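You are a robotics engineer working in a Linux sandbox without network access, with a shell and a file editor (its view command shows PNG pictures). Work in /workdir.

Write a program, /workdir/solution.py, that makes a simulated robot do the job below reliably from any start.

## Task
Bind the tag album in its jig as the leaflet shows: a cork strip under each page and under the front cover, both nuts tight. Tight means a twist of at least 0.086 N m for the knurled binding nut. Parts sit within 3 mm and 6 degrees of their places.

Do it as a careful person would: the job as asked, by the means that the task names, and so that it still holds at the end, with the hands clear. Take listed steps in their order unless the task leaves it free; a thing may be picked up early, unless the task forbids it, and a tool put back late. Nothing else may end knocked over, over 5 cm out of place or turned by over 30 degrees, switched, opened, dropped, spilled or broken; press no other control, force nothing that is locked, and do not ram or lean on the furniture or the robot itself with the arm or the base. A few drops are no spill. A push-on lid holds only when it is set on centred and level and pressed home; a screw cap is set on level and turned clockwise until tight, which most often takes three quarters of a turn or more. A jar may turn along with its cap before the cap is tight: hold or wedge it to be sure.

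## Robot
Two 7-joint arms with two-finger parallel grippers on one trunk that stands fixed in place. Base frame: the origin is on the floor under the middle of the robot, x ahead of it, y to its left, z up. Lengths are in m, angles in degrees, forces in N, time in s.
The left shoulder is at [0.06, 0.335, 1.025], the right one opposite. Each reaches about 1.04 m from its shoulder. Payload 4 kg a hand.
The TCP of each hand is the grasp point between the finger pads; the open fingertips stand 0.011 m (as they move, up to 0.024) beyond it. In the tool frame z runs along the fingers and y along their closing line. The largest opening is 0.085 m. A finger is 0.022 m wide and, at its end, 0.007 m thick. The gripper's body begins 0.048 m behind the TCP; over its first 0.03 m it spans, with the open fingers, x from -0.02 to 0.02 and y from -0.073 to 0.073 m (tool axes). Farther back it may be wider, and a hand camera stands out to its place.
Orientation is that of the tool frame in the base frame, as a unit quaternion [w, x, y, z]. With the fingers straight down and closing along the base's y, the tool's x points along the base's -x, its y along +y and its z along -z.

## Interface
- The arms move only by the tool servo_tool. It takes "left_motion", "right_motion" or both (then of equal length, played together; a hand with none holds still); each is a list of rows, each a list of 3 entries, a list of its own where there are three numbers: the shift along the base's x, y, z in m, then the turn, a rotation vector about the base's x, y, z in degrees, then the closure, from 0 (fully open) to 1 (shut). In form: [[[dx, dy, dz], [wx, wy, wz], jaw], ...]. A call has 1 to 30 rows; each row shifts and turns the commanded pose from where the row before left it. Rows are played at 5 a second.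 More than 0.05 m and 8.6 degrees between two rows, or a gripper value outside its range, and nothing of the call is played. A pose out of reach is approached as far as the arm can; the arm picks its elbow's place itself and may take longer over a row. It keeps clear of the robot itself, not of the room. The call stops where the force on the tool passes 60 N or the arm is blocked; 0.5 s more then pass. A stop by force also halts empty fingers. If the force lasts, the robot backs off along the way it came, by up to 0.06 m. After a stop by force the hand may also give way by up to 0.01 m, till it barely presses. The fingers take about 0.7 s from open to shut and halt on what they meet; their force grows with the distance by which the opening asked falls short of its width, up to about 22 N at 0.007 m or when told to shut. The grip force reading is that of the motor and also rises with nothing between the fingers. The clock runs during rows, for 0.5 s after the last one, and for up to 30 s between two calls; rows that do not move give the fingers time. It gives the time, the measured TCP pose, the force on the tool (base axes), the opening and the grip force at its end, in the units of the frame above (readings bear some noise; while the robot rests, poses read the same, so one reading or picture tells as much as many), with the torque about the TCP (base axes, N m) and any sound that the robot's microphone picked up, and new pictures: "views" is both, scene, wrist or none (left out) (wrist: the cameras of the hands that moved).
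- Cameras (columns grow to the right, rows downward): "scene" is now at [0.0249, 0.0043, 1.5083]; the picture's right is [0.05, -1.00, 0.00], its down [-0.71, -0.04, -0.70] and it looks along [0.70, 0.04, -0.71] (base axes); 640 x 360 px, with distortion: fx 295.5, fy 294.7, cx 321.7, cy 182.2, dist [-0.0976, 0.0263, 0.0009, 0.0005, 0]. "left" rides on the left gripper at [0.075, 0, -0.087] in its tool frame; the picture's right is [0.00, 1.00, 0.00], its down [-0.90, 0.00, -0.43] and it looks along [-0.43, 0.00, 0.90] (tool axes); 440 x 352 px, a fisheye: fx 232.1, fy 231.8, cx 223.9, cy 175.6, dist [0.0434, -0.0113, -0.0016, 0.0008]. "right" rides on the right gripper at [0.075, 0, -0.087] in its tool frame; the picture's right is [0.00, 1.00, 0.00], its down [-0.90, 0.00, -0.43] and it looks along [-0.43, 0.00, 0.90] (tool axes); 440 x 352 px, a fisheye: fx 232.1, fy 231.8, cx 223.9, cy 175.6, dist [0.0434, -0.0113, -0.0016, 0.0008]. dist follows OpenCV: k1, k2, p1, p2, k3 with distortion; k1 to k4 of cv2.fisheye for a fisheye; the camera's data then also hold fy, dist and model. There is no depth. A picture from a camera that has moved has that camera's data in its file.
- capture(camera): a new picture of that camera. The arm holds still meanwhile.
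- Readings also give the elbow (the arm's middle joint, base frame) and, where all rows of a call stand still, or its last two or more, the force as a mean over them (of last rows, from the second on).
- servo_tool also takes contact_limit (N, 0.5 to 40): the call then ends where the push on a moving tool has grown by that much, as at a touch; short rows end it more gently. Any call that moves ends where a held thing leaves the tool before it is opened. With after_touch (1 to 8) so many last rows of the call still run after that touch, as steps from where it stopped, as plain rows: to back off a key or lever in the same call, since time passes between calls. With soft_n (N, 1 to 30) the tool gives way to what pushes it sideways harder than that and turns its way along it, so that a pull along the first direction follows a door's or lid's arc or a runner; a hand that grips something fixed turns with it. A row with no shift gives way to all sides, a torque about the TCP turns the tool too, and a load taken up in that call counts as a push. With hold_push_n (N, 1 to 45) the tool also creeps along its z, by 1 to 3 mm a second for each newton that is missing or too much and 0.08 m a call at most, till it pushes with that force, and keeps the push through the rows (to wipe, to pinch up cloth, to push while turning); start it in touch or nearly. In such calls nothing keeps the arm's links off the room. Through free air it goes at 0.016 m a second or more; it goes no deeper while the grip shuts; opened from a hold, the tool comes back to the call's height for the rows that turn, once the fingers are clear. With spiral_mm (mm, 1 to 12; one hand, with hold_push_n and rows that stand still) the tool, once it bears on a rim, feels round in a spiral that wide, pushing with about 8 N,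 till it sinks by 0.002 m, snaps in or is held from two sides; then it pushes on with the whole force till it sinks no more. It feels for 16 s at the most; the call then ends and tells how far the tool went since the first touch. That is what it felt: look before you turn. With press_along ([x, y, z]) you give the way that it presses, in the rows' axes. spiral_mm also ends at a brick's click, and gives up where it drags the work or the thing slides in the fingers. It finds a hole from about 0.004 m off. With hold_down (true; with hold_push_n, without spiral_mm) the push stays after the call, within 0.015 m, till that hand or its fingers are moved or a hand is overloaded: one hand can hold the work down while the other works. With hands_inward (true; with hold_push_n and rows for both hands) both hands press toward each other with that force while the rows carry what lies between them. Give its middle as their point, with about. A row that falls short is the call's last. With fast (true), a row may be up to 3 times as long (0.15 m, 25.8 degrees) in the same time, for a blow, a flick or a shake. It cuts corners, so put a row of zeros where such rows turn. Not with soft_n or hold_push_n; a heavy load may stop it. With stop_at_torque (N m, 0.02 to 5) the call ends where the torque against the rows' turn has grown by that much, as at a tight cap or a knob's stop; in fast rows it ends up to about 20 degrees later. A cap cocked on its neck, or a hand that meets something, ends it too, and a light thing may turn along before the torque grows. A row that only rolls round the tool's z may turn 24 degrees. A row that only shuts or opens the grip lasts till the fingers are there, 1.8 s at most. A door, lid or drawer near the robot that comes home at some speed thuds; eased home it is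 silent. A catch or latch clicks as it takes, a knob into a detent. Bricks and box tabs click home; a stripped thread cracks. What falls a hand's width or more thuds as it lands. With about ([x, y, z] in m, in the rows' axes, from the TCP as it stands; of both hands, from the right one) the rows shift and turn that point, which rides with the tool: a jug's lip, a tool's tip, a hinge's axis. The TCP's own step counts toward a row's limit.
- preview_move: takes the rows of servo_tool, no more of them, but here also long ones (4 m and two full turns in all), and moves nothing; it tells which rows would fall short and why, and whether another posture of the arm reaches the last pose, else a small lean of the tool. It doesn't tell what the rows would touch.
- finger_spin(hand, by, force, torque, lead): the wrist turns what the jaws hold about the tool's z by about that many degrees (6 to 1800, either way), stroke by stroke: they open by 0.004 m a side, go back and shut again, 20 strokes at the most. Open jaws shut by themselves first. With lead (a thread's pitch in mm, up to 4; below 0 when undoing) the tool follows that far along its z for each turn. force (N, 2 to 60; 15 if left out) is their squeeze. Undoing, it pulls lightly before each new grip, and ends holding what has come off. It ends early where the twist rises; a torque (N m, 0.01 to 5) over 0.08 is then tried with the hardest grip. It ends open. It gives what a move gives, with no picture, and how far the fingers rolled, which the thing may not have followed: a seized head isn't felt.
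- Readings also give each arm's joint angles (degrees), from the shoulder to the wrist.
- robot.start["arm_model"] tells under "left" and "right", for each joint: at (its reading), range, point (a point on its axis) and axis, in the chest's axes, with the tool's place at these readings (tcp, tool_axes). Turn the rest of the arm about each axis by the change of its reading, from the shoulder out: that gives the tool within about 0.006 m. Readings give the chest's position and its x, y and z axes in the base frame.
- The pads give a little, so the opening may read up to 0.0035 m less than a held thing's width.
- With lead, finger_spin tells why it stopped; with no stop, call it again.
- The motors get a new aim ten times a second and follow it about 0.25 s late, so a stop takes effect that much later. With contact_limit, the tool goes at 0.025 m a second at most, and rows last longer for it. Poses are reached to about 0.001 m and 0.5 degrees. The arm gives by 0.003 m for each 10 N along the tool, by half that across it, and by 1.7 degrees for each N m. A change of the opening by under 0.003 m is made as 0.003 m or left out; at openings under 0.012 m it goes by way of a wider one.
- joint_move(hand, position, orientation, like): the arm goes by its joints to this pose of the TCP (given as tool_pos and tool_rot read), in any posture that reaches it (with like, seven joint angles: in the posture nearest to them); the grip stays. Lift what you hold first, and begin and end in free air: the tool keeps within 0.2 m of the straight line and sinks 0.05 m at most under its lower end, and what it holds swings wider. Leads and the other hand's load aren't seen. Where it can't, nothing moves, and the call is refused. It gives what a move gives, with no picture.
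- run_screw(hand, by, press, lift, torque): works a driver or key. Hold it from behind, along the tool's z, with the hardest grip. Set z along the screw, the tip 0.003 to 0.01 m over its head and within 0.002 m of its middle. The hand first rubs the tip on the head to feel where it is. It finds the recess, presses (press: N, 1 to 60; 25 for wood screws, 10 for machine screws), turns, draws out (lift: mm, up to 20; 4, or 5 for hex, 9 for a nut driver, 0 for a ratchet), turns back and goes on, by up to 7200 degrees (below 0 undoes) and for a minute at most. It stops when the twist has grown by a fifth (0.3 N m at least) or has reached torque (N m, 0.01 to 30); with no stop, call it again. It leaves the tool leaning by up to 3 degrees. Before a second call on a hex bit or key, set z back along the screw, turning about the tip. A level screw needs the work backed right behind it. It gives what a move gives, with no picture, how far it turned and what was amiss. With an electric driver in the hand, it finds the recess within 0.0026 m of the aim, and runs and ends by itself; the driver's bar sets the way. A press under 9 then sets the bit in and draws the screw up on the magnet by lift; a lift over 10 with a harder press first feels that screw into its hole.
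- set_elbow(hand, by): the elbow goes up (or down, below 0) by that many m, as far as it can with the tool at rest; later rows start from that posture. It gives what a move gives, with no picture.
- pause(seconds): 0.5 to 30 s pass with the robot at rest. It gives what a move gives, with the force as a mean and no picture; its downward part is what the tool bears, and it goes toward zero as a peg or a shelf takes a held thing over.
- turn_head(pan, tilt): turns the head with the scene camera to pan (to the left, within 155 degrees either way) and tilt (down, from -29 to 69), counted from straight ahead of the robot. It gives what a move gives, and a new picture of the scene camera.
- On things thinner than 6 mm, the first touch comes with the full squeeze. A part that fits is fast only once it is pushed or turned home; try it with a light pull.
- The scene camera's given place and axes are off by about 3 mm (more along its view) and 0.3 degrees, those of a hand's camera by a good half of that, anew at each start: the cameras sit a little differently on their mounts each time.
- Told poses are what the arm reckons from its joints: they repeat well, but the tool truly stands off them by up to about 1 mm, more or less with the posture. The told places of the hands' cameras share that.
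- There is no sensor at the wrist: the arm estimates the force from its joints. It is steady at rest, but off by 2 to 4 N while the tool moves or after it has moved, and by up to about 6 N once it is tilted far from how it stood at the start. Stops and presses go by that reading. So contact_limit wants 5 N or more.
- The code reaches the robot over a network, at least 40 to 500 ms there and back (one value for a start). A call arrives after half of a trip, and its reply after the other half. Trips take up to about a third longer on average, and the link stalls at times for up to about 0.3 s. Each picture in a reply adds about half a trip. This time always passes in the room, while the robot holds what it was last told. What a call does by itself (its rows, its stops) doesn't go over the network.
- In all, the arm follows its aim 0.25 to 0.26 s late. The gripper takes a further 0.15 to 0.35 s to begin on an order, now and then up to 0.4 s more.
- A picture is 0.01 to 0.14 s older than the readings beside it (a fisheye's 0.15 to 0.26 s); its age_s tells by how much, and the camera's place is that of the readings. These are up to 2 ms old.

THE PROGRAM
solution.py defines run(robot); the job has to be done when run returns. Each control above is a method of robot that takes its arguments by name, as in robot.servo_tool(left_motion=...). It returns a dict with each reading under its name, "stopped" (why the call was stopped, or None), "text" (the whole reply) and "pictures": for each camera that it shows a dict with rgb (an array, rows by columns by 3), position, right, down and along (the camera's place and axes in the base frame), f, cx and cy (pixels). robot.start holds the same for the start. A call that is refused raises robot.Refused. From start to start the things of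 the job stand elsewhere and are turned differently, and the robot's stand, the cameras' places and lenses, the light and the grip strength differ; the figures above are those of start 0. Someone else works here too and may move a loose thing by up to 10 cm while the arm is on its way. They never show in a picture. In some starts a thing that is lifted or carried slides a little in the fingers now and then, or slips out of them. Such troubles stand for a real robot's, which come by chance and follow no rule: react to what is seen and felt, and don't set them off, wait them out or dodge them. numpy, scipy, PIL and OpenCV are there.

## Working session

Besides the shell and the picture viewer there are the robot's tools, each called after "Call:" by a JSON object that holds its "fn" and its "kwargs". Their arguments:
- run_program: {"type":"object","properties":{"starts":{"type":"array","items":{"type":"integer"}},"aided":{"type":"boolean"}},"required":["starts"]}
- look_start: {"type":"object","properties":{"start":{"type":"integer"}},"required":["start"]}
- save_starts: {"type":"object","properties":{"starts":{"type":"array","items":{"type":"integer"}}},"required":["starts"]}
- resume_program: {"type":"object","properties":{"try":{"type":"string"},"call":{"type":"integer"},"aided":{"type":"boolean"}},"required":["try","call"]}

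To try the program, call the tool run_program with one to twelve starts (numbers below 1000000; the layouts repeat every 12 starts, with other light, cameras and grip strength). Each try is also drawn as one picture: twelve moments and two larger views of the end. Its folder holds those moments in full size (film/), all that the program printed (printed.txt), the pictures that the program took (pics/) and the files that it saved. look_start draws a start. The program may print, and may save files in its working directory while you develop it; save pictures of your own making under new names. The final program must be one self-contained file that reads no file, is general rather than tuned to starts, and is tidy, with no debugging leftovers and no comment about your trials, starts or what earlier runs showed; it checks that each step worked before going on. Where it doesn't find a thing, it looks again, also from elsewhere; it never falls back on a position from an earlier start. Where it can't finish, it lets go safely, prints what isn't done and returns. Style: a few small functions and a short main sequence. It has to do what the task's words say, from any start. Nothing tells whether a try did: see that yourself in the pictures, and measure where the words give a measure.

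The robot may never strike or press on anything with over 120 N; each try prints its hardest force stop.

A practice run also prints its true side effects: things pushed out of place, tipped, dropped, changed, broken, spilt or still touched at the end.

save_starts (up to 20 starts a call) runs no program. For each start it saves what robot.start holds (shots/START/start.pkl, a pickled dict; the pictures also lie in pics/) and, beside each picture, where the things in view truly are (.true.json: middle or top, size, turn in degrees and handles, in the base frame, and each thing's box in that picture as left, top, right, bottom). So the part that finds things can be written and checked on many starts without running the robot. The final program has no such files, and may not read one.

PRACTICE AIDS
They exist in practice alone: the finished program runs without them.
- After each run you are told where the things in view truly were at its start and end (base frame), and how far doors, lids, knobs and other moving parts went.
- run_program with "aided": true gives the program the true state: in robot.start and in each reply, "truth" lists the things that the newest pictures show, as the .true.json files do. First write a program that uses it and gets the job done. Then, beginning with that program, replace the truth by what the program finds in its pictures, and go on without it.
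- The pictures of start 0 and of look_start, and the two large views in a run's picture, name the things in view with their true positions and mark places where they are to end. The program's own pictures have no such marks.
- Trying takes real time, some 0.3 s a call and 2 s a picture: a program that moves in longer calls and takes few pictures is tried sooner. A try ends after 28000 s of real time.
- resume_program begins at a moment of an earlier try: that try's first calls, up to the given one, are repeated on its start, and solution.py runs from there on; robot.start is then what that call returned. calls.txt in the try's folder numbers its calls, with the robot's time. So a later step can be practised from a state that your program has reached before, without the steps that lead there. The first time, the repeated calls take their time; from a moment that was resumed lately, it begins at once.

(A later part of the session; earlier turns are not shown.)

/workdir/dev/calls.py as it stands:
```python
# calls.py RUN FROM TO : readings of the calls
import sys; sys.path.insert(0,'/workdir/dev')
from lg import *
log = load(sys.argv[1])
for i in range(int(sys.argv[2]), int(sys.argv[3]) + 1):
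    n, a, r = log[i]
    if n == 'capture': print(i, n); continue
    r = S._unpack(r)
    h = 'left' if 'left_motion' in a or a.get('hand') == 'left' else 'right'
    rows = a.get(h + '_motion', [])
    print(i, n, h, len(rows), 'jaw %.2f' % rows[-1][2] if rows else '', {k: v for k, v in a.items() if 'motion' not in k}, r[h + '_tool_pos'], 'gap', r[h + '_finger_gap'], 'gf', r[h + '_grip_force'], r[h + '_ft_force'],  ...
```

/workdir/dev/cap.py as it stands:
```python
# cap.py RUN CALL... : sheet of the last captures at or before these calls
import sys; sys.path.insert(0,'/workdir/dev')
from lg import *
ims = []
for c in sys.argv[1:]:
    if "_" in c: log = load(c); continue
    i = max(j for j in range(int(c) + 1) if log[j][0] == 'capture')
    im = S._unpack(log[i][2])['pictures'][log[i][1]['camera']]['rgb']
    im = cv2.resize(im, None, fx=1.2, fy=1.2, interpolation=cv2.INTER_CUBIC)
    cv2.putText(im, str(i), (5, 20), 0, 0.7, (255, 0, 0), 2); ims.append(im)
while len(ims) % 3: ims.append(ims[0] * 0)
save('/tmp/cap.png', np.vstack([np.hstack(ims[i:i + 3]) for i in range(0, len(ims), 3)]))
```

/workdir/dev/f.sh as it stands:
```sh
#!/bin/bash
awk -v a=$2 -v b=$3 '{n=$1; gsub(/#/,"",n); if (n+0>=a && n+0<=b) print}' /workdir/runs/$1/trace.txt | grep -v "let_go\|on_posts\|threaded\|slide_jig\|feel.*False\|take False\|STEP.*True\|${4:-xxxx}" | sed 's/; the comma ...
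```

Call:
{"fn": "run_program", "kwargs": {"starts": [1,4,5,7,10,11,3,8], "aided": true}}

```text
start 1: the program ran to its end; ended at 1655 s after 788 calls; force stops 0; side effects: album jig was pushed out of place; picture: runs/030_start1/film.png
truly, at the start (base frame, m): cork strip middle [0.669, -0.138, 0.812], turned 26.0 degrees; green page middle [0.656, 0.379, 0.814], turned -180.0 degrees; cork strip middle [0.689, -0.178, 0.812], turned 26.0 degrees; pink page middle [0.657, 0.209, 0.814], turned -180.0 degrees; cork strip middle [0.708, -0.219, 0.812], turned 26.0 degrees; brown front cover middle [0.657, 0.294, 0.811], turned -180.0 degrees; knurled binding nut middle [0.639, 0.026, 0.806], turned 30.0 degrees; knurled binding nut middle [0.65, 0.084, 0.806], turned -114.0 degrees; strip rest middle [0.689, -0.178, 0.805], turned -64.0 degrees
truly, at the end (base frame, m): cork strip middle [0.673, -0.023, 0.823], turned 90.0 degrees; green page middle [0.645, 0.001, 0.84], turned -96.0 degrees; cork strip middle [0.689, -0.178, 0.812], turned 26.0 degrees; pink page middle [0.657, 0.209, 0.814], turned -180.0 degrees; cork strip middle [0.708, -0.219, 0.812], turned 26.0 degrees; brown front cover middle [0.657, 0.296, 0.811], turned -180.0 degrees; knurled binding nut middle [0.594, 0.091, 0.806], turned 28.0 degrees; knurled binding nut middle [0.605, 0.122, 0.806], turned -115.0 degrees; page rest middle [0.657, 0.294, 0.805], turned -90.0 degrees; strip rest middle [0.689, -0.178, 0.805], turned -64.0 degrees; blue back cover middle [0.654, -0.012, 0.835], turned -90.0 degrees; binding jig middle [0.653, -0.012, 0.811], turned -90.0 degrees; sheet of pink paper middle [0.47, -0.63, 0.76], its own corners [[0.366, -0.555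, 0.76], [0.374, -0.715, 0.76], [0.574, -0.705, 0.76], [0.566, -0.545, 0.76]], 100% lying open; album leaflet middle [0.879, 0.053, 0.94], turned -86.0 degrees; middle left small parts cabinet drawer middle [0.825, -0.605, 0.897], slid to 0.0 (shut 0.0, open 0.125); top left small parts cabinet drawer middle [0.825, -0.605, 0.994], slid to 0.0 (shut 0.0, open 0.125)
truly, parts that move: middle left small parts cabinet drawer slides from 0 (shut) to 125 (open) mm: 0 at the start, 0 to 0 on the way, 0 at the end; top left small parts cabinet drawer slides from 0 (shut) to 125 (open) mm: 0 at the start, 0 to 0 on the way, 0 at the end; bottom left small parts cabinet drawer slides from 0 (shut) to 125 (open) mm: 0 at the start, 0 to 0 on the way, 0 at the end; right low cupboard door turns from 0 (shut) to 108 (open) degrees: 0 at the start, 0 to 0 on the way, 0 at the end; left low cupboard door turns from 0 (shut) to 108 (open) degrees: 0 at the start, 0 to 0 on the way, 0 at the end
Trouble: sabotage.
Trouble: sabotage.
Trouble: sabotage.
Trouble: the fingers did not get round the green page.
Trouble: the fingers did not get round the green page.
Trouble: the fingers did not get round the green page.
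Trouble: the fingers did not get round the green page.
Trouble: the fingers did not get round the green page.
Trouble: the fingers did not get round the green page.
Trouble: the fingers did not get round the green page.
Trouble: the fingers did not get round the green page.
Trouble: the fingers did not get round the green page.
Trouble: the fingers did not get round the green page.
Trouble: the jig is not where it was.
Trouble: the jig is not where it was.
Trouble: the jig is not where it was.
Trouble: the jig is not where it was.
Trouble: the jig is not where it was.
Trouble: the jig is not where it was.
Trouble: the jig is not where it was.
Trouble: the jig is not where it was.
Trouble: the jig is not where it was.
Trouble: the jig is not where it was.
Trouble: the jig is not where it was.
Trouble: the jig is not where it was.
Not done: adding a green page; adding a cork strip; adding a pink page; adding a cork strip; adding a front cover; tightening the left nut; tightening the right nut; tightening the left nut; putting the jig back.

start 4: the program ran to its end; ended at 1419 s after 637 calls; force stops 0; side effects: none; picture: runs/030_start4/film.png
truly, at the start (base frame, m): cork strip middle [0.657, -0.173, 0.812], turned 5.0 degrees; green page middle [0.691, 0.327, 0.814], turned 174.0 degrees; cork strip middle [0.661, -0.218, 0.812], turned 5.0 degrees; pink page middle [0.674, 0.158, 0.814], turned 174.0 degrees; cork strip middle [0.665, -0.263, 0.812], turned 5.0 degrees; brown front cover middle [0.682, 0.242, 0.811], turned 174.0 degrees; knurled binding nut middle [0.647, 0.011, 0.806], turned -88.0 degrees; knurled binding nut middle [0.647, -0.028, 0.806], turned -38.0 degrees; blue back cover middle [0.725, -0.04, 0.835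], turned -90.0 degrees; binding jig middle [0.725, -0.04, 0.811], turned -90.0 degrees
truly, at the end (base frame, m): cork strip middle [0.747, -0.048, 0.823], turned 89.0 degrees; green page middle [0.727, -0.038, 0.829], turned -91.0 degrees; cork strip middle [0.746, -0.048, 0.831], turned 89.0 degrees; pink page middle [0.727, -0.038, 0.837], turned -91.0 degrees; cork strip middle [0.746, -0.048, 0.839], turned 90.0 degrees; brown front cover middle [0.726, -0.038, 0.843], turned -91.0 degrees; knurled binding nut middle [0.747, -0.008, 0.851], turned 119.0 degrees; knurled binding nut middle [0.747, -0.088, 0.851], turned -30.0 degrees; strip rest middle [0.657, -0.213, 0.805], turned -86.0 degrees; page rest middle [0.682, 0.242, 0.805], turned -96.0 degrees; blue back cover middle [0.727, -0.038, 0.835], turned -90.0 degrees; binding jig middle [0.727, -0.038, 0.811], turned -91.0 degrees; album leaflet middle [0.879, -0.024, 0.94], turned -88.0 degrees; sheet of pink paper middle [0.47, -0.68, 0.76], its own corners [[0.366, -0.605, 0.76], [0.374, -0.765, 0.76], [0.574, -0.755, 0.76], [0.566, -0.595, 0.76]], 100% lying open; middle left small parts cabinet drawer middle [0.825, -0.654, 0.897], slid to 0.0 (shut 0.0, open 0.125); top left small parts cabinet drawer middle [0.825, -0.654, 0.994], slid to 0.0 (shut 0.0, open 0.125)
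truly, parts that move: middle left small parts cabinet drawer slides from 0 (shut) to 125 (open) mm: 0 at the start, 0 to 0 on the way, 0 at the end; top left small parts cabinet drawer slides from 0 (shut) to 125 (open) mm: 0 at the start, 0 to 0 on the way, 0 at the end; right low cupboard door turns from 0 (shut) to 108 (open) degrees: 0 at the start, 0 to 0 on the way, 0 at the end; left low cupboard door turns from 0 (shut) to 108 (open) degrees: 0 at the start, 0 to 0 on the way, 0 at the end; bottom left small parts cabinet drawer slides from 0 (shut) to 125 (open) mm: 0 at the start, 0 to 0 on the way, 0 at the end
Trouble: sabotage.
Trouble: the fingers did not get round the cork strip.
Trouble: sabotage.
The album is bound and both nuts are tight.

start 5: the program ran to its end; ended at 1927 s after 994 calls; force stops 0; side effects: none; picture: runs/030_start5/film.png
truly, at the start (base frame, m): cork strip middle [0.629, -0.18, 0.812], turned 20.0 degrees; green page middle [0.616, 0.321, 0.814], turned 178.0 degrees; cork strip middle [0.644, -0.222, 0.812], turned 20.0 degrees; pink page middle [0.611, 0.151, 0.814], turned 178.0 degrees; cork strip middle [0.66, -0.265, 0.812], turned 20.0 degrees; brown front cover middle [0.614, 0.236, 0.811], turned 178.0 degrees; knurled binding nut middle [0.69, 0.091, 0.806], turned 22.0 degrees; knurled binding nut middle [0.576, -0.092, 0.806], turned -78.0 degrees; strip rest middle [0.644, -0.222, 0.805], turned -70.0 degrees; page rest middle [0.614, 0.236, 0.805], turned -92.0 degrees; blue back cover middle [0.675, -0.04, 0.835], turned -90.0 degrees; binding jig middle [0.675, -0.04, 0.811], turned -90.0 degrees
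truly, at the end (base frame, m): cork strip middle [0.693, -0.051, 0.823], turned 91.0 degrees; green page middle [0.673, -0.042, 0.829], turned -89.0 degrees; cork strip middle [0.693, -0.052, 0.831], turned 91.0 degrees; pink page middle [0.673, -0.042, 0.837], turned -89.0 degrees; cork strip middle [0.693, -0.051, 0.839], turned 91.0 degrees; brown front cover middle [0.673, -0.042, 0.843], turned -89.0 degrees; knurled binding nut middle [0.693, -0.012, 0.851], turned -64.0 degrees; knurled binding nut middle [0.694, -0.092, 0.851], turned -58.0 degrees; page rest middle [0.614, 0.236, 0.805], turned -92.0 degrees; strip rest middle [0.644, -0.223, 0.805], turned -69.0 degrees; blue back cover middle [0.673, -0.042, 0.835], turned -89.0 degrees; binding jig middle [0.673, -0.042, 0.811], turned -89.0 degrees; album leaflet middle [0.822, -0.06, 0.94], turned -88.0 degrees; middle left small parts cabinet drawer middle [0.775, -0.655, 0.897], slid to 0.0 (shut 0.0, open 0.125); top left small parts cabinet drawer middle [0.775, -0.655, 0.994], slid to 0.0 (shut 0.0, open 0.125); bottom left small parts cabinet drawer middle [0.775, -0.655, 0.8], slid to 0.0 (shut 0.0, open 0.125)
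truly, parts that move: middle left small parts cabinet drawer slides from 0 (shut) to 125 (open) mm: 0 at the start, 0 to 0 on the way, 0 at the end; top left small parts cabinet drawer slides from 0 (shut) to 125 (open) mm: 0 at the start, 0 to 0 on the way, 0 at the end; bottom left small parts cabinet drawer slides from 0 (shut) to 125 (open) mm: 0 at the start, 0 to 0 on the way, 0 at the end; right low cupboard door turns from 0 (shut) to 108 (open) degrees: 0 at the start, 0 to 0 on the way, 0 at the end; left low cupboard door turns from 0 (shut) to 108 (open) degrees: 0 at the start, 0 to 0 on the way, 0 at the end
Trouble: sabotage.
Trouble: sabotage.
Trouble: the green page slipped out of the fingers.
Trouble: sabotage.
Trouble: the fingers did not get round the cork strip.
Trouble: sabotage.
Trouble: the pink page slipped out of the fingers.
Trouble: the pink page slipped out of the fingers.
Trouble: sabotage.
Trouble: the fingers did not get round the cork strip.
Trouble: the front cover slipped out of the fingers.
The album is bound and both nuts are tight.

start 7: the program ran to its end; ended at 1286 s after 766 calls; force stops 0; side effects: none; picture: runs/030_start7/film.png
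truly, at the start (base frame, m): cork strip middle [0.702, -0.204, 0.812], turned -13.0 degrees; green page middle [0.708, 0.299, 0.814], turned 172.0 degrees; cork strip middle [0.692, -0.247, 0.812], turned -13.0 degrees; pink page middle [0.684, 0.131, 0.814], turned 172.0 degrees; cork strip middle [0.683, -0.291, 0.812], turned -13.0 degrees; brown front cover middle [0.696, 0.215, 0.811], turned 172.0 degrees; knurled binding nut middle [0.628, -0.118, 0.806], turned 145.0 degrees; knurled binding nut middle [0.654, -0.052, 0.806], turned -79.0 degrees; strip rest middle [0.692, -0.247, 0.805], turned -103.0 degrees
truly, at the end (base frame, m): cork strip middle [0.744, -0.05, 0.823], turned 90.0 degrees; green page middle [0.724, -0.04, 0.829], turned -90.0 degrees; cork strip middle [0.744, -0.05, 0.831], turned 90.0 degrees; pink page middle [0.725, -0.04, 0.837], turned -90.0 degrees; cork strip middle [0.744, -0.051, 0.839], turned 90.0 degrees; brown front cover middle [0.724, -0.04, 0.843], turned -90.0 degrees; knurled binding nut middle [0.62, -0.138, 0.806], turned 146.0 degrees; knurled binding nut middle [0.606, 0.266, 0.806], turned 62.0 degrees; strip rest middle [0.692, -0.247, 0.805], turned -103.0 degrees; page rest middle [0.696, 0.215, 0.805], turned -98.0 degrees; blue back cover middle [0.724, -0.04, 0.835], turned -90.0 degrees; binding jig middle [0.723, -0.041, 0.811], turned -90.0 degrees; album leaflet middle [0.884, -0.021, 0.94], turned -91.0 degrees; sheet of pink paper middle [0.47, -0.68, 0.76], its own corners [[0.366, -0.605, 0.76], [0.374, -0.765, 0.76], [0.574, -0.755, 0.76], [0.566, -0.595, 0.76]], 100% lying open; middle left small parts cabinet drawer middle [0.825, -0.655, 0.897], slid to 0.0 (shut 0.0, open 0.125);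 top left small parts cabinet drawer middle [0.825, -0.655, 0.994], slid to 0.0 (shut 0.0, open 0.125)
truly, parts that move: middle left small parts cabinet drawer slides from 0 (shut) to 125 (open) mm: 0 at the start, 0 to 0 on the way, 0 at the end; top left small parts cabinet drawer slides from 0 (shut) to 125 (open) mm: 0 at the start, 0 to 0 on the way, 0 at the end; right low cupboard door turns from 0 (shut) to 108 (open) degrees: 0 at the start, 0 to 0 on the way, 0 at the end; left low cupboard door turns from 0 (shut) to 108 (open) degrees: 0 at the start, 0 to 0 on the way, 0 at the end; bottom left small parts cabinet drawer slides from 0 (shut) to 125 (open) mm: 0 at the start, 0 to 0 on the way, 0 at the end
Trouble: the fingers did not get round the nut.
Trouble: sabotage.
Trouble: sabotage.
Trouble: sabotage.
Trouble: sabotage.
Trouble: the right hand did not arrive: it fell short.
Trouble: the right hand did not arrive: it fell short.
Trouble: the right hand did not arrive: it fell short.
Trouble: the right hand did not arrive: it fell short.
Trouble: the right hand did not arrive: it fell short.
Trouble: the right hand did not arrive: it fell short.
Trouble: the right hand did not arrive: it fell short.
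Trouble: the right hand did not arrive: it fell short.
Trouble: the right hand did not arrive: it fell short.
Trouble: the right hand did not arrive: it fell short.
Trouble: the right hand did not arrive: it fell short.
Trouble: the right hand did not arrive: it fell short.
Not done: tightening the left nut; tightening the right nut; tightening the left nut.

start 10: the program ran to its end; ended at 1869 s after 766 calls; force stops 0; side effects: none; picture: runs/030_start10/film.png
truly, at the start (base frame, m): cork strip middle [0.705, -0.164, 0.812], turned 6.0 degrees; green page middle [0.754, 0.32, 0.814], turned 175.0 degrees; cork strip middle [0.71, -0.208, 0.812], turned 6.0 degrees; pink page middle [0.74, 0.151, 0.814], turned 175.0 degrees; cork strip middle [0.714, -0.253, 0.812], turned 6.0 degrees; brown front cover middle [0.747, 0.235, 0.811], turned 175.0 degrees; knurled binding nut middle [0.699, -0.073, 0.806], turned -102.0 degrees; knurled binding nut middle [0.671, -0.006, 0.806], turned -99.0 degrees; blue back cover middle [0.775, 0.01, 0.835], turned -90.0 degrees
truly, at the end (base frame, m): cork strip middle [0.798, 0.0, 0.823], turned 90.0 degrees; green page middle [0.778, 0.01, 0.829], turned -90.0 degrees; cork strip middle [0.798, 0.0, 0.831], turned 89.0 degrees; pink page middle [0.778, 0.01, 0.837], turned -90.0 degrees; brown front cover middle [0.778, 0.01, 0.843], turned -90.0 degrees; knurled binding nut middle [0.798, -0.04, 0.851], turned -69.0 degrees; knurled binding nut middle [0.798, 0.04, 0.851], turned 141.0 degrees; strip rest middle [0.71, -0.208, 0.805], turned -84.0 degrees; page rest middle [0.747, 0.235, 0.805], turned -95.0 degrees; sheet of pink paper middle [0.52, -0.63, 0.76], its own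 corners [[0.416, -0.555, 0.76], [0.424, -0.715, 0.76], [0.624, -0.705, 0.76], [0.616, -0.545, 0.76]], 100% lying open; blue back cover middle [0.778, 0.01, 0.835], turned -90.0 degrees; binding jig middle [0.778, 0.011, 0.811], turned -90.0 degrees; middle left small parts cabinet drawer middle [0.875, -0.605, 0.897], slid to 0.0 (shut 0.0, open 0.125); top left small parts cabinet drawer middle [0.875, -0.605, 0.994], slid to 0.0 (shut 0.0, open 0.125)
truly, parts that move: middle left small parts cabinet drawer slides from 0 (shut) to 125 (open) mm: 0 at the start, 0 to 0 on the way, 0 at the end; top left small parts cabinet drawer slides from 0 (shut) to 125 (open) mm: 0 at the start, 0 to 0 on the way, 0 at the end; right low cupboard door turns from 0 (shut) to 108 (open) degrees: 0 at the start, 0 to 0 on the way, 0 at the end; left low cupboard door turns from 0 (shut) to 108 (open) degrees: 0 at the start, 0 to 0 on the way, 0 at the end; bottom left small parts cabinet drawer slides from 0 (shut) to 125 (open) mm: 0 at the start, 0 to 0 on the way, 0 at the end
Trouble: sabotage.
Trouble: sabotage.
Trouble: sabotage.
Trouble: sabotage.
Trouble: sabotage.
Trouble: sabotage.
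Trouble: the nut is not where it was.
The album is bound and both nuts are tight.

start 11: the program ran to its end; ended at 1747 s after 796 calls; force stops 0; side effects: none; picture: runs/030_start11/film.png
truly, at the start (base frame, m): cork strip middle [0.659, -0.192, 0.812], turned 5.0 degrees; green page middle [0.67, 0.277, 0.814], turned -175.0 degrees; cork strip middle [0.662, -0.237, 0.812], turned 5.0 degrees; pink page middle [0.685, 0.108, 0.814], turned -175.0 degrees; cork strip middle [0.666, -0.282, 0.812], turned 5.0 degrees; brown front cover middle [0.678, 0.192, 0.811], turned -175.0 degrees; knurled binding nut middle [0.637, -0.108, 0.806], turned -90.0 degrees; knurled binding nut middle [0.635, -0.023, 0.806], turned 31.0 degrees; strip rest middle [0.662, -0.237, 0.805], turned -85.0 degrees; blue back cover middle [0.725, -0.04, 0.835], turned -90.0 degrees; binding jig middle [0.725, -0.04, 0.811], turned -90.0 degrees; page rest middle [0.678, 0.192, 0.805], turned -85.0 degrees
truly, at the end (base frame, m): cork strip middle [0.746, -0.047, 0.823], turned 90.0 degrees; green page middle [0.726, -0.038, 0.829], turned -90.0 degrees; cork strip middle [0.746, -0.048, 0.831], turned 90.0 degrees; pink page middle [0.726, -0.037, 0.837], turned -90.0 degrees; cork strip middle [0.746, -0.048, 0.839], turned 90.0 degrees; brown front cover middle [0.726, -0.038, 0.843], turned -90.0 degrees; knurled binding nut middle [0.747, -0.088, 0.851], turned 22.0 degrees; knurled binding nut middle [0.746, -0.008, 0.851], turned -109.0 degrees; strip rest middle [0.663, -0.238, 0.805], turned -85.0 degrees; page rest middle [0.677, 0.193, 0.805], turned -85.0 degrees; blue back cover middle [0.726, -0.038, 0.835], turned -90.0 degrees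; binding jig middle [0.726, -0.038, 0.811], turned -90.0 degrees; album leaflet middle [0.898, -0.054, 0.94], turned -90.0 degrees; sheet of pink paper middle [0.47, -0.68, 0.76], its own corners [[0.366, -0.605, 0.76], [0.374, -0.765, 0.76], [0.574, -0.755, 0.76], [0.566, -0.595, 0.76]], 100% lying open; middle left small parts cabinet drawer middle [0.825, -0.655, 0.897], slid to 0.0 (shut 0.0, open 0.125); top left small parts cabinet drawer middle [0.825, -0.655, 0.994], slid to 0.0 (shut 0.0, open 0.125)
truly, parts that move: middle left small parts cabinet drawer slides from 0 (shut) to 125 (open) mm: 0 at the start, 0 to 0 on the way, 0 at the end; top left small parts cabinet drawer slides from 0 (shut) to 125 (open) mm: 0 at the start, 0 to 0 on the way, 0 at the end; right low cupboard door turns from 0 (shut) to 108 (open) degrees: 0 at the start, 0 to 0 on the way, 0 at the end; left low cupboard door turns from 0 (shut) to 108 (open) degrees: 0 at the start, 0 to 0 on the way, 0 at the end; bottom left small parts cabinet drawer slides from 0 (shut) to 125 (open) mm: 0 at the start, 0 to 0 on the way, 0 at the end
Trouble: sabotage.
Trouble: sabotage.
Trouble: sabotage.
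Trouble: the fingers did not get round the cork strip.
Trouble: sabotage.
Trouble: sabotage.
Trouble: the right hand did not arrive: it fell short.
Trouble: the right hand did not arrive: it fell short.
The album is bound and both nuts are tight.

start 3: the program ran to its end; ended at 1665 s after 744 calls; force stops 0; side effects: none; picture: runs/030_start3/film.png
truly, at the start (base frame, m): cork strip middle [0.723, -0.129, 0.812], turned 8.0 degrees; green page middle [0.75, 0.336, 0.814], turned 169.0 degrees; cork strip middle [0.729, -0.174, 0.812], turned 8.0 degrees; pink page middle [0.717, 0.169, 0.814], turned 169.0 degrees; cork strip middle [0.735, -0.218, 0.812], turned 8.0 degrees; brown front cover middle [0.734, 0.253, 0.811], turned 169.0 degrees; knurled binding nut middle [0.7, 0.037, 0.806], turned -109.0 degrees; knurled binding nut middle [0.664, -0.037, 0.806], turned -74.0 degrees
truly, at the end (base frame, m): cork strip middle [0.795, 0.003, 0.823], turned 90.0 degrees; green page middle [0.775, 0.013, 0.829], turned -90.0 degrees; pink page middle [0.775, 0.013, 0.837], turned -90.0 degrees; brown front cover middle [0.775, 0.013, 0.843], turned -90.0 degrees; knurled binding nut middle [0.795, 0.043, 0.851], turned 125.0 degrees; knurled binding nut middle [0.796, -0.037, 0.851], turned -27.0 degrees; page rest middle [0.734, 0.253, 0.805], turned -101.0 degrees; strip rest middle [0.728, -0.174, 0.805], turned -82.0 degrees; sheet of pink paper middle [0.52, -0.63, 0.76], its own corners [[0.416, -0.555, 0.76], [0.424, -0.715, 0.76], [0.624, -0.705, 0.76], [0.616, -0.545, 0.76]], 100% lying open; blue back cover middle [0.776, 0.013, 0.835], turned -90.0 degrees; binding jig middle [0.776, 0.013, 0.811], turned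 -90.0 degrees; album leaflet middle [0.943, 0.088, 0.94], turned -90.0 degrees; middle left small parts cabinet drawer middle [0.875, -0.604, 0.897], slid to 0.0 (shut 0.0, open 0.125); top left small parts cabinet drawer middle [0.875, -0.604, 0.994], slid to 0.0 (shut 0.0, open 0.125)
truly, parts that move: middle left small parts cabinet drawer slides from 0 (shut) to 125 (open) mm: 0 at the start, 0 to 0 on the way, 0 at the end; top left small parts cabinet drawer slides from 0 (shut) to 125 (open) mm: 0 at the start, 0 to 0 on the way, 0 at the end; right low cupboard door turns from 0 (shut) to 108 (open) degrees: 0 at the start, 0 to 0 on the way, 0 at the end; left low cupboard door turns from 0 (shut) to 108 (open) degrees: 0 at the start, 0 to 0 on the way, 0 at the end; bottom left small parts cabinet drawer slides from 0 (shut) to 125 (open) mm: 0 at the start, 0 to 0 on the way, 0 at the end
Trouble: sabotage.
Trouble: sabotage.
Trouble: the fingers did not get round the green page.
Trouble: sabotage.
Trouble: sabotage.
Trouble: sabotage.
Trouble: sabotage.
The album is bound and both nuts are tight.

start 8: the program ran to its end; ended at 1684 s after 1033 calls; force stops 0; side effects: album nut1 on the floor; picture: runs/030_start8/film.png
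truly, at the start (base frame, m): cork strip middle [0.715, -0.172, 0.812], turned 38.0 degrees; green page middle [0.741, 0.318, 0.814], turned -180.0 degrees; cork strip middle [0.742, -0.207, 0.812], turned 38.0 degrees; pink page middle [0.742, 0.148, 0.814], turned -180.0 degrees; cork strip middle [0.77, -0.243, 0.812], turned 38.0 degrees; brown front cover middle [0.742, 0.233, 0.811], turned -180.0 degrees; knurled binding nut middle [0.664, -0.001, 0.806], turned 61.0 degrees; knurled binding nut middle [0.667, -0.053, 0.806], turned -16.0 degrees; blue back cover middle [0.775, 0.01, 0.835], turned -90.0 degrees; page rest middle [0.742, 0.233, 0.805], turned -90.0 degrees; binding jig middle [0.775, 0.01, 0.811], turned -90.0 degrees
truly, at the end (base frame, m): cork strip middle [0.797, -0.002, 0.823], turned 90.0 degrees; green page middle [0.777, 0.008, 0.829], turned -90.0 degrees; cork strip middle [0.797, -0.002, 0.831], turned 90.0 degrees; pink page middle [0.777, 0.008, 0.837], turned -90.0 degrees; brown front cover middle [0.777, 0.008, 0.843], turned -90.0 degrees; knurled binding nut middle [0.798, 0.038, 0.851], turned -88.0 degrees; page rest middle [0.742, 0.232, 0.805], turned -90.0 degrees; strip rest middle [0.742, -0.207, 0.805], turned -52.0 degrees; sheet of pink paper middle [0.52, -0.63, 0.76], its own corners [[0.416, -0.555, 0.76], [0.424, -0.715, 0.76], [0.624, -0.705, 0.76], [0.616, -0.545, 0.76]], 100% lying open; blue back cover middle [0.777, 0.008, 0.835], turned -90.0 degrees; binding jig middle [0.777, 0.008, 0.811], turned -91.0 degrees; middle left small parts cabinet drawer middle [0.875, -0.605, 0.897], slid to 0.0 (shut 0.0, open 0.125); top left small parts cabinet drawer middle [0.875, -0.605, 0.994], slid to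 0.0 (shut 0.0, open 0.125)
truly, parts that move: middle left small parts cabinet drawer slides from 0 (shut) to 125 (open) mm: 0 at the start, 0 to 0 on the way, 0 at the end; top left small parts cabinet drawer slides from 0 (shut) to 125 (open) mm: 0 at the start, 0 to 0 on the way, 0 at the end; right low cupboard door turns from 0 (shut) to 108 (open) degrees: 0 at the start, 0 to 0 on the way, -0 at the end; left low cupboard door turns from 0 (shut) to 108 (open) degrees: 0 at the start, 0 to 0 on the way, 0 at the end; bottom left small parts cabinet drawer slides from 0 (shut) to 125 (open) mm: 0 at the start, 0 to 0 on the way, 0 at the end
Trouble: sabotage.
Trouble: sabotage.
Trouble: sabotage.
Trouble: sabotage.
Trouble: sabotage.
Trouble: sabotage.
Trouble: a nut is missing.
Trouble: sabotage.
Trouble: sabotage.
Trouble: a nut is missing.
Trouble: a nut is missing.
Trouble: a nut is missing.
Trouble: a nut is missing.
Trouble: a nut is missing.
Trouble: a nut is missing.
Trouble: a nut is missing.
Trouble: a nut is missing.
Trouble: a nut is missing.
Trouble: a nut is missing.
Trouble: a nut is missing.
Not done: tightening the right nut; tightening the left nut.
```

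```bash
cd /workdir; dev/f.sh 030_start1 150 480 xxxx 170
```

```text
#155 tune_camera left top 0.8009 offset [ 0.71 -0.84  1.49] jig [645.2 -12.0 0.0 y-89.85 t0.00] true 645 -12 17 y-90 t0
#163 tune_camera right top 0.8024 offset [-0.49  2.24 -2.19] jig [647.0 -11.7 0.0 y-89.92 t0.00] true 645 -12 17 y-90 t0
#171 look_again True st [671.5 -137.1 10.0 y25.50 t0.00] true 669 -138 10 y26 t0 q1.00
#171 inspect True right [180.   0.   0.] blocked 0
#177 take True right [180.   0.   0.] gap 0.0147
#182 see_held q0.90 [667.5 -22.6 66.7 y90.01 t0.23] hand [-1.06 0.75 25.43 | 0.08 0.22 -0.01] true 666 -23 68 y90 t0
#186 see_held q0.95 [666.8 -21.5 48.0 y90.01 t0.27] hand [-1.46 0.27 25.71 | 0.18 0.27 -0.01] true 666 -21 49 y90 t0
#186 work_down z 48.17 floor 48.5 goal 50.0
#187 feel right True off [0.08 0.27 -2.69 | 0.02 -0.06 0.21] F [-1.1, -1.8, 4.5]
#189 see_held q0.85 [667.9 -21.3 42.0 y90.13 t0.06] hand [-1.60 0.97 25.39 | 0.22 0.32 -0.13] true 666 -21 43 y90 t0
#190 rub 1.5 off [0.04 -0.53 1.80 | -0.02 0.07 -0.40] F [0.6, -1.4, 2.6]
#193 see_held q0.79 [666.3 -21.0 39.1 y90.69 t0.21] hand [-1.08 0.64 25.10 | 0.19 0.45 -0.21] true 665 -21 40 y91 t0
#193 work_down z 39.25 floor 39.0 goal 40.6
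#198 work_down z 19.50 floor 17.0 goal 20.3
#199 press_down 
#212 look_again True green page [656.0 379.3 10.0 y-179.64 t0.00] true 656 379 10 y-180 t0 q0.99
#212 inspect True left [0. 0. 0.] blocked 0
#218 take True left [0. 0. 0.] gap 0.0560
#220 SABOTAGE green page u0.10 at [655.1 343.4 26.5 y-171.74 t0.23]
#222 TROUBLE sabotage
#238 survey jig [645.2 -12.3 0.0 y-89.73 t0.00] fro[657 293 6 y-179 t2] gre[654 343 10 y-171 t1] pin[657 209 8 y-179 t1] cor[709 -218 7 y25 t0] cor[690 -177 8 y25 t0] nut
#246 look_again True green page [654.8 342.9 11.6 y-171.56 t2.94] true 655 343 10 y-172 t3 q0.98
#246 inspect True left [0. 0. 0.] blocked 0
#252 take True left [0. 0. 0.] gap 0.0560
#254 SABOTAGE green page u0.97 at [645.5 -0.1 67.2 y-92.75 t0.11]
#256 TROUBLE sabotage
#269 survey jig [645.1 -12.3 0.0 y-89.77 t0.00] fro[656 296 9 y-179 t1] gre[640 0 40 y-90 t30] pin[657 209 8 y-179 t0] cor[691 -177 7 y25 t0] cor[710 -218 7 y25 t0] nut[6
#276 look_again True green page [640.2 -0.1 35.3 y-90.53 t35.18] true 639 0 21 y-90 t34 q0.90
#276 inspect False left [ 1.8e+02 -1.5e+01  4.0e-02] blocked 15
#280 look_again True green page [640.4 -0.0 35.4 y-90.81 t34.37] true 639 0 21 y-90 t34 q0.92
#280 inspect True left [ 1.8e+02 -3.6e+01  4.0e-02] blocked 9
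   #285 servo_tool: stopped in row 1 (left hand): the held thing left the tool
#287 draw_clear tool [632.3 27.0 78.9 y89.20 t49.31] F [-1.0, 0.3, -1.4]
#287 TROUBLE the fingers did not get round the green page
#301 survey jig [645.1 -12.3 0.0 y-89.77 t0.00] fro[656 295 10 y-179 t1] gre[644 0 37 y-91 t35] pin[657 210 8 y-179 t1] cor[690 -177 8 y25 t0] cor[710 -219 7 y25 t0] nut[
#309 look_again True green page [644.0 0.9 34.9 y-92.47 t34.89] true 642 1 21 y-92 t34 q0.92
#309 inspect False left [ 1.8e+02 -3.0e+01 -1.0e-02] blocked 12
#313 look_again True green page [643.7 1.0 35.2 y-92.58 t34.50] true 642 1 21 y-92 t34 q0.93
#313 inspect True left [180.   0.   0.] blocked 15
#320 draw_clear tool [634.2 1.4 69.5 y87.19 t34.45] F [0.1, -0.4, -1.0]
#320 TROUBLE the fingers did not get round the green page
#335 survey jig [645.1 -12.3 0.0 y-89.77 t0.00] fro[657 296 7 y-179 t2] gre[642 0 36 y-91 t14] pin[657 209 9 y-179 t0] cor[690 -177 8 y25 t0] cor[710 -218 7 y25 t0] nut[5
#342 look_again False green page [644.6 1.2 34.4 y-92.53 t34.12] true 643 0 21 y-92 t34 q0.93
#342 inspect False left [ 1.8e+02  0.0e+00 -2.0e-02] blocked 15
#346 look_again True green page [644.7 0.7 34.9 y-92.46 t34.57] true 643 0 21 y-92 t34 q0.92
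#346 inspect True left [ 1.8e+02  0.0e+00 -2.0e-02] blocked 15
#353 draw_clear tool [634.5 -19.0 68.2 y87.38 t34.30] F [1.2, 0.3, -2.4]
#353 TROUBLE the fingers did not get round the green page
#369 survey jig [645.1 -12.3 0.0 y-89.77 t0.00] fro[657 296 7 y-179 t0] gre[647 0 36 y-91 t34] pin[658 210 7 y-179 t0] cor[690 -178 7 y25 t0] cor[710 -218 8 y25 t0] nut[6
#377 look_again True green page [646.9 0.3 34.5 y-92.18 t34.36] true 645 0 21 y-91 t34 q0.93
#377 inspect False left [ 1.8e+02 -3.3e+01 -4.0e-02] blocked 12
#381 look_again True green page [646.7 0.2 34.5 y-91.98 t34.30] true 645 0 21 y-91 t34 q0.93
#381 inspect True left [1.8e+02 0.0e+00 2.0e-02] blocked 15
#384 feel left True off [0.11 -1.25 -6.00 | -0.00 -0.18 -0.15] F [-0.9, -0.1, -0.7]
#388 draw_clear tool [634.0 19.9 73.3 y88.20 t34.20] F [-0.5, -0.2, -2.3]
#388 TROUBLE the fingers did not get round the green page
#402 survey jig [645.1 -12.3 0.0 y-89.77 t0.00] fro[656 296 11 y-179 t0] gre[647 0 39 y-91 t32] pin[657 209 8 y-179 t1] cor[690 -177 7 y25 t0] cor[710 -219 6 y25 t0] nut[
#409 look_again True green page [646.8 0.2 34.8 y-91.95 t34.73] true 645 0 21 y-91 t34 q0.91
#409 inspect False left [ 1.8e+02 -2.1e+01  4.0e-02] blocked 15
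#413 look_again True green page [647.1 0.3 34.8 y-91.95 t34.39] true 645 0 21 y-91 t34 q0.93
#413 inspect True left [ 1.8e+02  0.0e+00 -4.0e-02] blocked 15
#416 feel left True off [0.21 -0.62 -3.25 | -0.52 0.21 -0.09] F [-2.1, 0.9, -1.5]
#420 draw_clear tool [634.8 -39.3 71.0 y87.94 t34.30] F [1.9, -0.9, -2.0]
#420 TROUBLE the fingers did not get round the green page
#435 survey jig [645.1 -12.3 0.0 y-89.77 t0.00] fro[656 296 8 y-179 t1] gre[647 0 36 y-91 t34] pin[657 209 9 y-179 t1] cor[690 -177 8 y25 t0] cor[710 -218 7 y26 t0] nut[6
#443 look_again True green page [647.5 -0.0 34.6 y-91.68 t34.40] true 646 0 21 y-91 t34 q0.93
#443 inspect False left [ 1.8e+02 -2.7e+01  4.0e-02] blocked 13
#447 look_again True green page [647.4 -0.2 34.5 y-91.66 t34.49] true 646 0 21 y-91 t34 q0.93
#447 inspect True left [1.8e+02 0.0e+00 4.0e-02] blocked 15
#454 draw_clear tool [638.2 39.7 69.2 y88.57 t34.56] F [0.3, 0.9, -5.0]
#454 TROUBLE the fingers did not get round the green page
#469 survey jig [645.1 -12.3 0.0 y-89.77 t0.00] fro[657 296 7 y-179 t0] gre[648 0 38 y-90 t31] pin[658 209 7 y-179 t0] cor[710 -218 7 y25 t0] cor[691 -178 6 y25 t0] nut[6
#476 look_again True green page [647.7 -0.3 34.8 y-91.82 t34.63] true 646 0 21 y-91 t34 q0.92
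#476 inspect False left [180.  -9.   0.] blocked 20
#480 look_again True green page [647.5 -0.1 34.7 y-91.70 t34.65] true 646 0 21 y-91 t34 q0.93
#480 inspect True left [ 1.8e+02  0.0e+00 -2.0e-02] blocked 19
```

```bash
cd /workdir; dev/f.sh 030_start7 1 100; echo ....; grep -n "TROUBLE\|SABOT" runs/030_start7/trace.txt | cut -c1-200
```

```text
#19 survey jig [724.7 -40.5 0.0 y-90.48 t0.00] fro[695 214 9 y172 t0] gre[707 299 10 y171 t1] pin[683 130 9 y171 t0] cor[702 -203 4 y16
#23 feel right True off [-0.50 -0.30 -8.52 | -0.34 0.11 -0.00] F [0.2, -0.3, 1.3]
#25 feel right True off [0.10 0.20 -8.62 | 0.11 0.11 -0.00] F [-1.0, 0.2, 1.9]
#26 touch right -2.68 at [664.0 -148.0 0.0 y180.00 t0.00]
#33 tune_camera right top 0.8012 offset [ 0.12 -0.2  -2.9 ] jig [725.6 -40.3 0.0 y-90.31 t0.00] true 725 -40 17 y-90 t0
#39 feel left True off [0.40 -0.30 -8.52 | 0.34 0.23 -0.11] F [-0.2, 1.1, 2.5]
#41 feel left True off [0.30 -0.20 -8.52 | 0.34 0.23 -0.11] F [-0.4, 1.5, 1.8]
#42 touch left -2.78 at [666.0 62.0 0.0 y180.00 t0.00]
#49 tune_camera left top 0.8011 offset [-0.49  0.    4.23] jig [724.7 -40.3 0.0 y-90.10 t0.00] true 725 -40 17 y-90 t0
#49 choose_spot [646.7 -12.5 0.0 y-90.00 t0.00]
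#54 look_again True nut [629.1 -118.3 0.0 y-0.00 t0.00] true 628 -118 0 y145 t0 q0.96
#54 inspect True right [195   0   0] blocked 0
#60 take True right [195   0   0] gap 0.0198
#67 set_down [620.0 -138.0 25.8 y-165.00 t0.00]
#72 look_again True nut [654.3 -51.7 0.0 y-0.00 t0.00] true 654 -52 0 y-79 t0 q0.96
#72 inspect True left [150   0   0] blocked 0
#83 draw_clear tool [654.4 -51.7 22.6 y149.98 t0.26] F [0.7, 0.2, 3.1]
#83 TROUBLE the fingers did not get round the nut
#99 survey jig [724.7 -40.3 0.0 y-90.10 t0.00] fro[696 215 8 y171 t0] gre[708 298 9 y171 t0] pin[684 130 9 y171 t0] cor[702 -204 7 y167
....
33:#83 150s TROUBLE the fingers did not get round the nut
46:#120 SABOTAGE nut u0.21 at [615.0 85.6 24.8 y5.87 t0.23]
47:#122 214s TROUBLE sabotage
80:#205 SABOTAGE cork strip u0.78 at [677.0 -68.0 67.5 y-116.15 t0.16]
81:#207 355s TROUBLE sabotage
127:#305 SABOTAGE green page u0.11 at [701.3 264.4 27.3 y-177.82 t0.41]
128:#307 515s TROUBLE sabotage
209:#462 SABOTAGE cork strip u0.88 at [670.2 -56.8 67.9 y-103.65 t0.11]
210:#464 770s TROUBLE sabotage
286:#614 1015s TROUBLE the right hand did not arrive: it fell short
288:#615 1022s TROUBLE the right hand did not arrive: it fell short
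297:#641 1061s TROUBLE the right hand did not arrive: it fell short
299:#642 1068s TROUBLE the right hand did not arrive: it fell short
308:#668 1110s TROUBLE the right hand did not arrive: it fell short
310:#669 1116s TROUBLE the right hand did not arrive: it fell short
319:#695 1156s TROUBLE the right hand did not arrive: it fell short
321:#696 1162s TROUBLE the right hand did not arrive: it fell short
330:#722 1204s TROUBLE the right hand did not arrive: it fell short
332:#723 1210s TROUBLE the right hand did not arrive: it fell short
341:#749 1250s TROUBLE the right hand did not arrive: it fell short
343:#750 1257s TROUBLE the right hand did not arrive: it fell short
```

```bash
cd /workdir; dev/f.sh 030_start7 585 650 xxxx 200; python3 dev/calls.py 030_start7 72 84; python3 dev/calls.py 030_start7 606 616; python3 dev/cap.py 030_start1 276 313 346 030_start7 72 610
```

```text
#585 feel left True off [-0.14 -0.02 -2.27 | 0.44 -0.12 -0.04] F [2.3, 0.2, 1.0]
#587 see_held q0.89 [648.1 -12.5 42.4 y-90.12 t0.35] hand [-0.32 -0.32 17.77 | 0.91 -0.03 0.12] true 648 -12 43 y-90 t0
#588 rub 1.5 off [0.34 -0.19 1.00 | -0.14 0.05 0.11] F [1.3, 0.6, -0.3]
#591 see_held q0.91 [647.9 -12.0 41.0 y-90.11 t0.12] hand [-0.36 -0.18 17.87 | 0.94 -0.07 0.11] true 648 -12 41 y-90 t1
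#591 work_down z 41.08 floor 40.3 goal 41.9
#595 work_down z 40.50 floor 38.0 goal 41.3
#596 press_down 
#607 nut_on_post False gap 0.0118
#611 look_again False upturned nut [606.3 266.1 0.0 y-0.00 t0.00] true 606 266 0 y62 t180 q0.98
#611 inspect False left [180   0   0] blocked 0
#614 TROUBLE the right hand did not arrive: it fell short
#615 TROUBLE the right hand did not arrive: it fell short
#628 survey jig [647.8 -11.5 0.0 y-90.23 t0.00] nut[607 265 0 y0 t0] nut[620 -137 0 y0 t0]
#634 nut_on_post False gap 0.0122
#638 look_again False upturned nut [606.3 266.0 0.0 y-0.00 t0.00] true 606 266 0 y62 t180 q0.99
#638 inspect False left [180   0   0] blocked 0
#641 TROUBLE the right hand did not arrive: it fell short
#642 TROUBLE the right hand did not arrive: it fell short
72 capture
73 servo_tool left 1 jaw 0.67 {} [0.6471, -0.0474, 0.8897] gap 0.0277 gf 0.0 [2.1, 0.7, 0.8] 
74 servo_tool left 9 jaw 0.67 {'contact_limit': 8} [0.6543, -0.0514, 0.8446] gap 0.0277 gf 0.0 [-0.1, 0.5, 1.5] 
75 servo_tool left 5 jaw 0.67 {'contact_limit': 8} [0.654, -0.0516, 0.8269] gap 0.0277 gf 0.1 [0.8, 0.2, -0.3] 
76 servo_tool left 1 jaw 0.80 {} [0.654, -0.0517, 0.827] gap 0.0167 gf 0.1 [0.7, 0.0, -0.3] 
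77 servo_tool left 1 jaw 0.86 {} [0.6539, -0.0517, 0.827] gap 0.0118 gf 0.1 [0.7, 0.2, -0.1] 
78 servo_tool left 1 jaw 0.72 {} [0.6539, -0.0517, 0.827] gap 0.0236 gf 0.0 [0.5, 0.0, -0.3] 
79 servo_tool left 1 jaw 0.72 {} [0.6539, -0.0515, 0.8467] gap 0.0236 gf 0.0 [2.6, 1.1, -0.5] 
80 servo_tool left 2 jaw 0.72 {} [0.6475, -0.0479, 0.896] gap 0.0236 gf 0.0 [1.0, 0.2, -1.3] 
81 servo_tool left 1 jaw 1.00 {} [0.6476, -0.0479, 0.8963] gap 0.0 gf 27.7 [0.9, -0.2, -0.9] 
82 servo_tool left 2 jaw 1.00 {} [0.6543, -0.0513, 0.8527] gap 0.0 gf 28.2 [-0.3, 0.3, 0.5] 
83 servo_tool left 11 jaw 1.00 {'contact_limit': 6} [0.6544, -0.0517, 0.8237] gap 0.0 gf 27.8 [0.7, 0.2, 3.1] 
84 servo_tool left 1 jaw 0.86 {} [0.6539, -0.0525, 0.8242] gap 0.0122 gf 0.0 [0.3, -0.2, 3.2] 
606 servo_tool left 6 jaw 0.67 {'contact_limit': 8} [0.668, 0.0186, 0.8728] gap 0.0285 gf 0.0 [1.1, 1.7, 0.1] 
607 servo_tool left 1 jaw 0.86 {} [0.668, 0.0186, 0.8728] gap 0.0118 gf 0.1 [0.9, 1.7, 0.2] 
608 servo_tool left 1 jaw 0.86 {} [0.6675, 0.0179, 0.8961] gap 0.0118 gf 0.0 [1.1, 0.2, -0.3] 
609 servo_tool left 12 jaw 0.18 {} [0.6062, 0.266, 0.8894] gap 0.0703 gf 0.1 [1.0, 0.4, 1.0] 
610 pause right 0  {'seconds': 0.5} [0.5599, -0.2997, 0.9317] gap 0.0851 gf 0.0 [-0.3, 0.2, -1.1] 
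611 capture
612 servo_tool left 1 jaw 0.18 {} [0.607, 0.2662, 0.8958] gap 0.0703 gf 0.0 [2.1, 1.5, -0.6] 
613 servo_tool left 3 jaw 0.18 {} [0.5599, 0.2999, 0.9315] gap 0.0703 gf 0.1 [1.9, -0.4, 0.8] 
614 servo_tool right 27 jaw 0.18 {} [0.6301, 0.2423, 0.8932] gap 0.0688 gf 0.1 [10.9, -38.0, 1.7] 
615 servo_tool right 28 jaw 0.18 {} [0.536, -0.2767, 0.9277] gap 0.0703 gf 0.0 [-1.5, -0.3, 0.8] 
616 servo_tool right 1 jaw 0.18 {} [0.5591, -0.299, 0.931] gap 0.0703 gf 0.0 [-0.8, -0.9, 0.4] 
```

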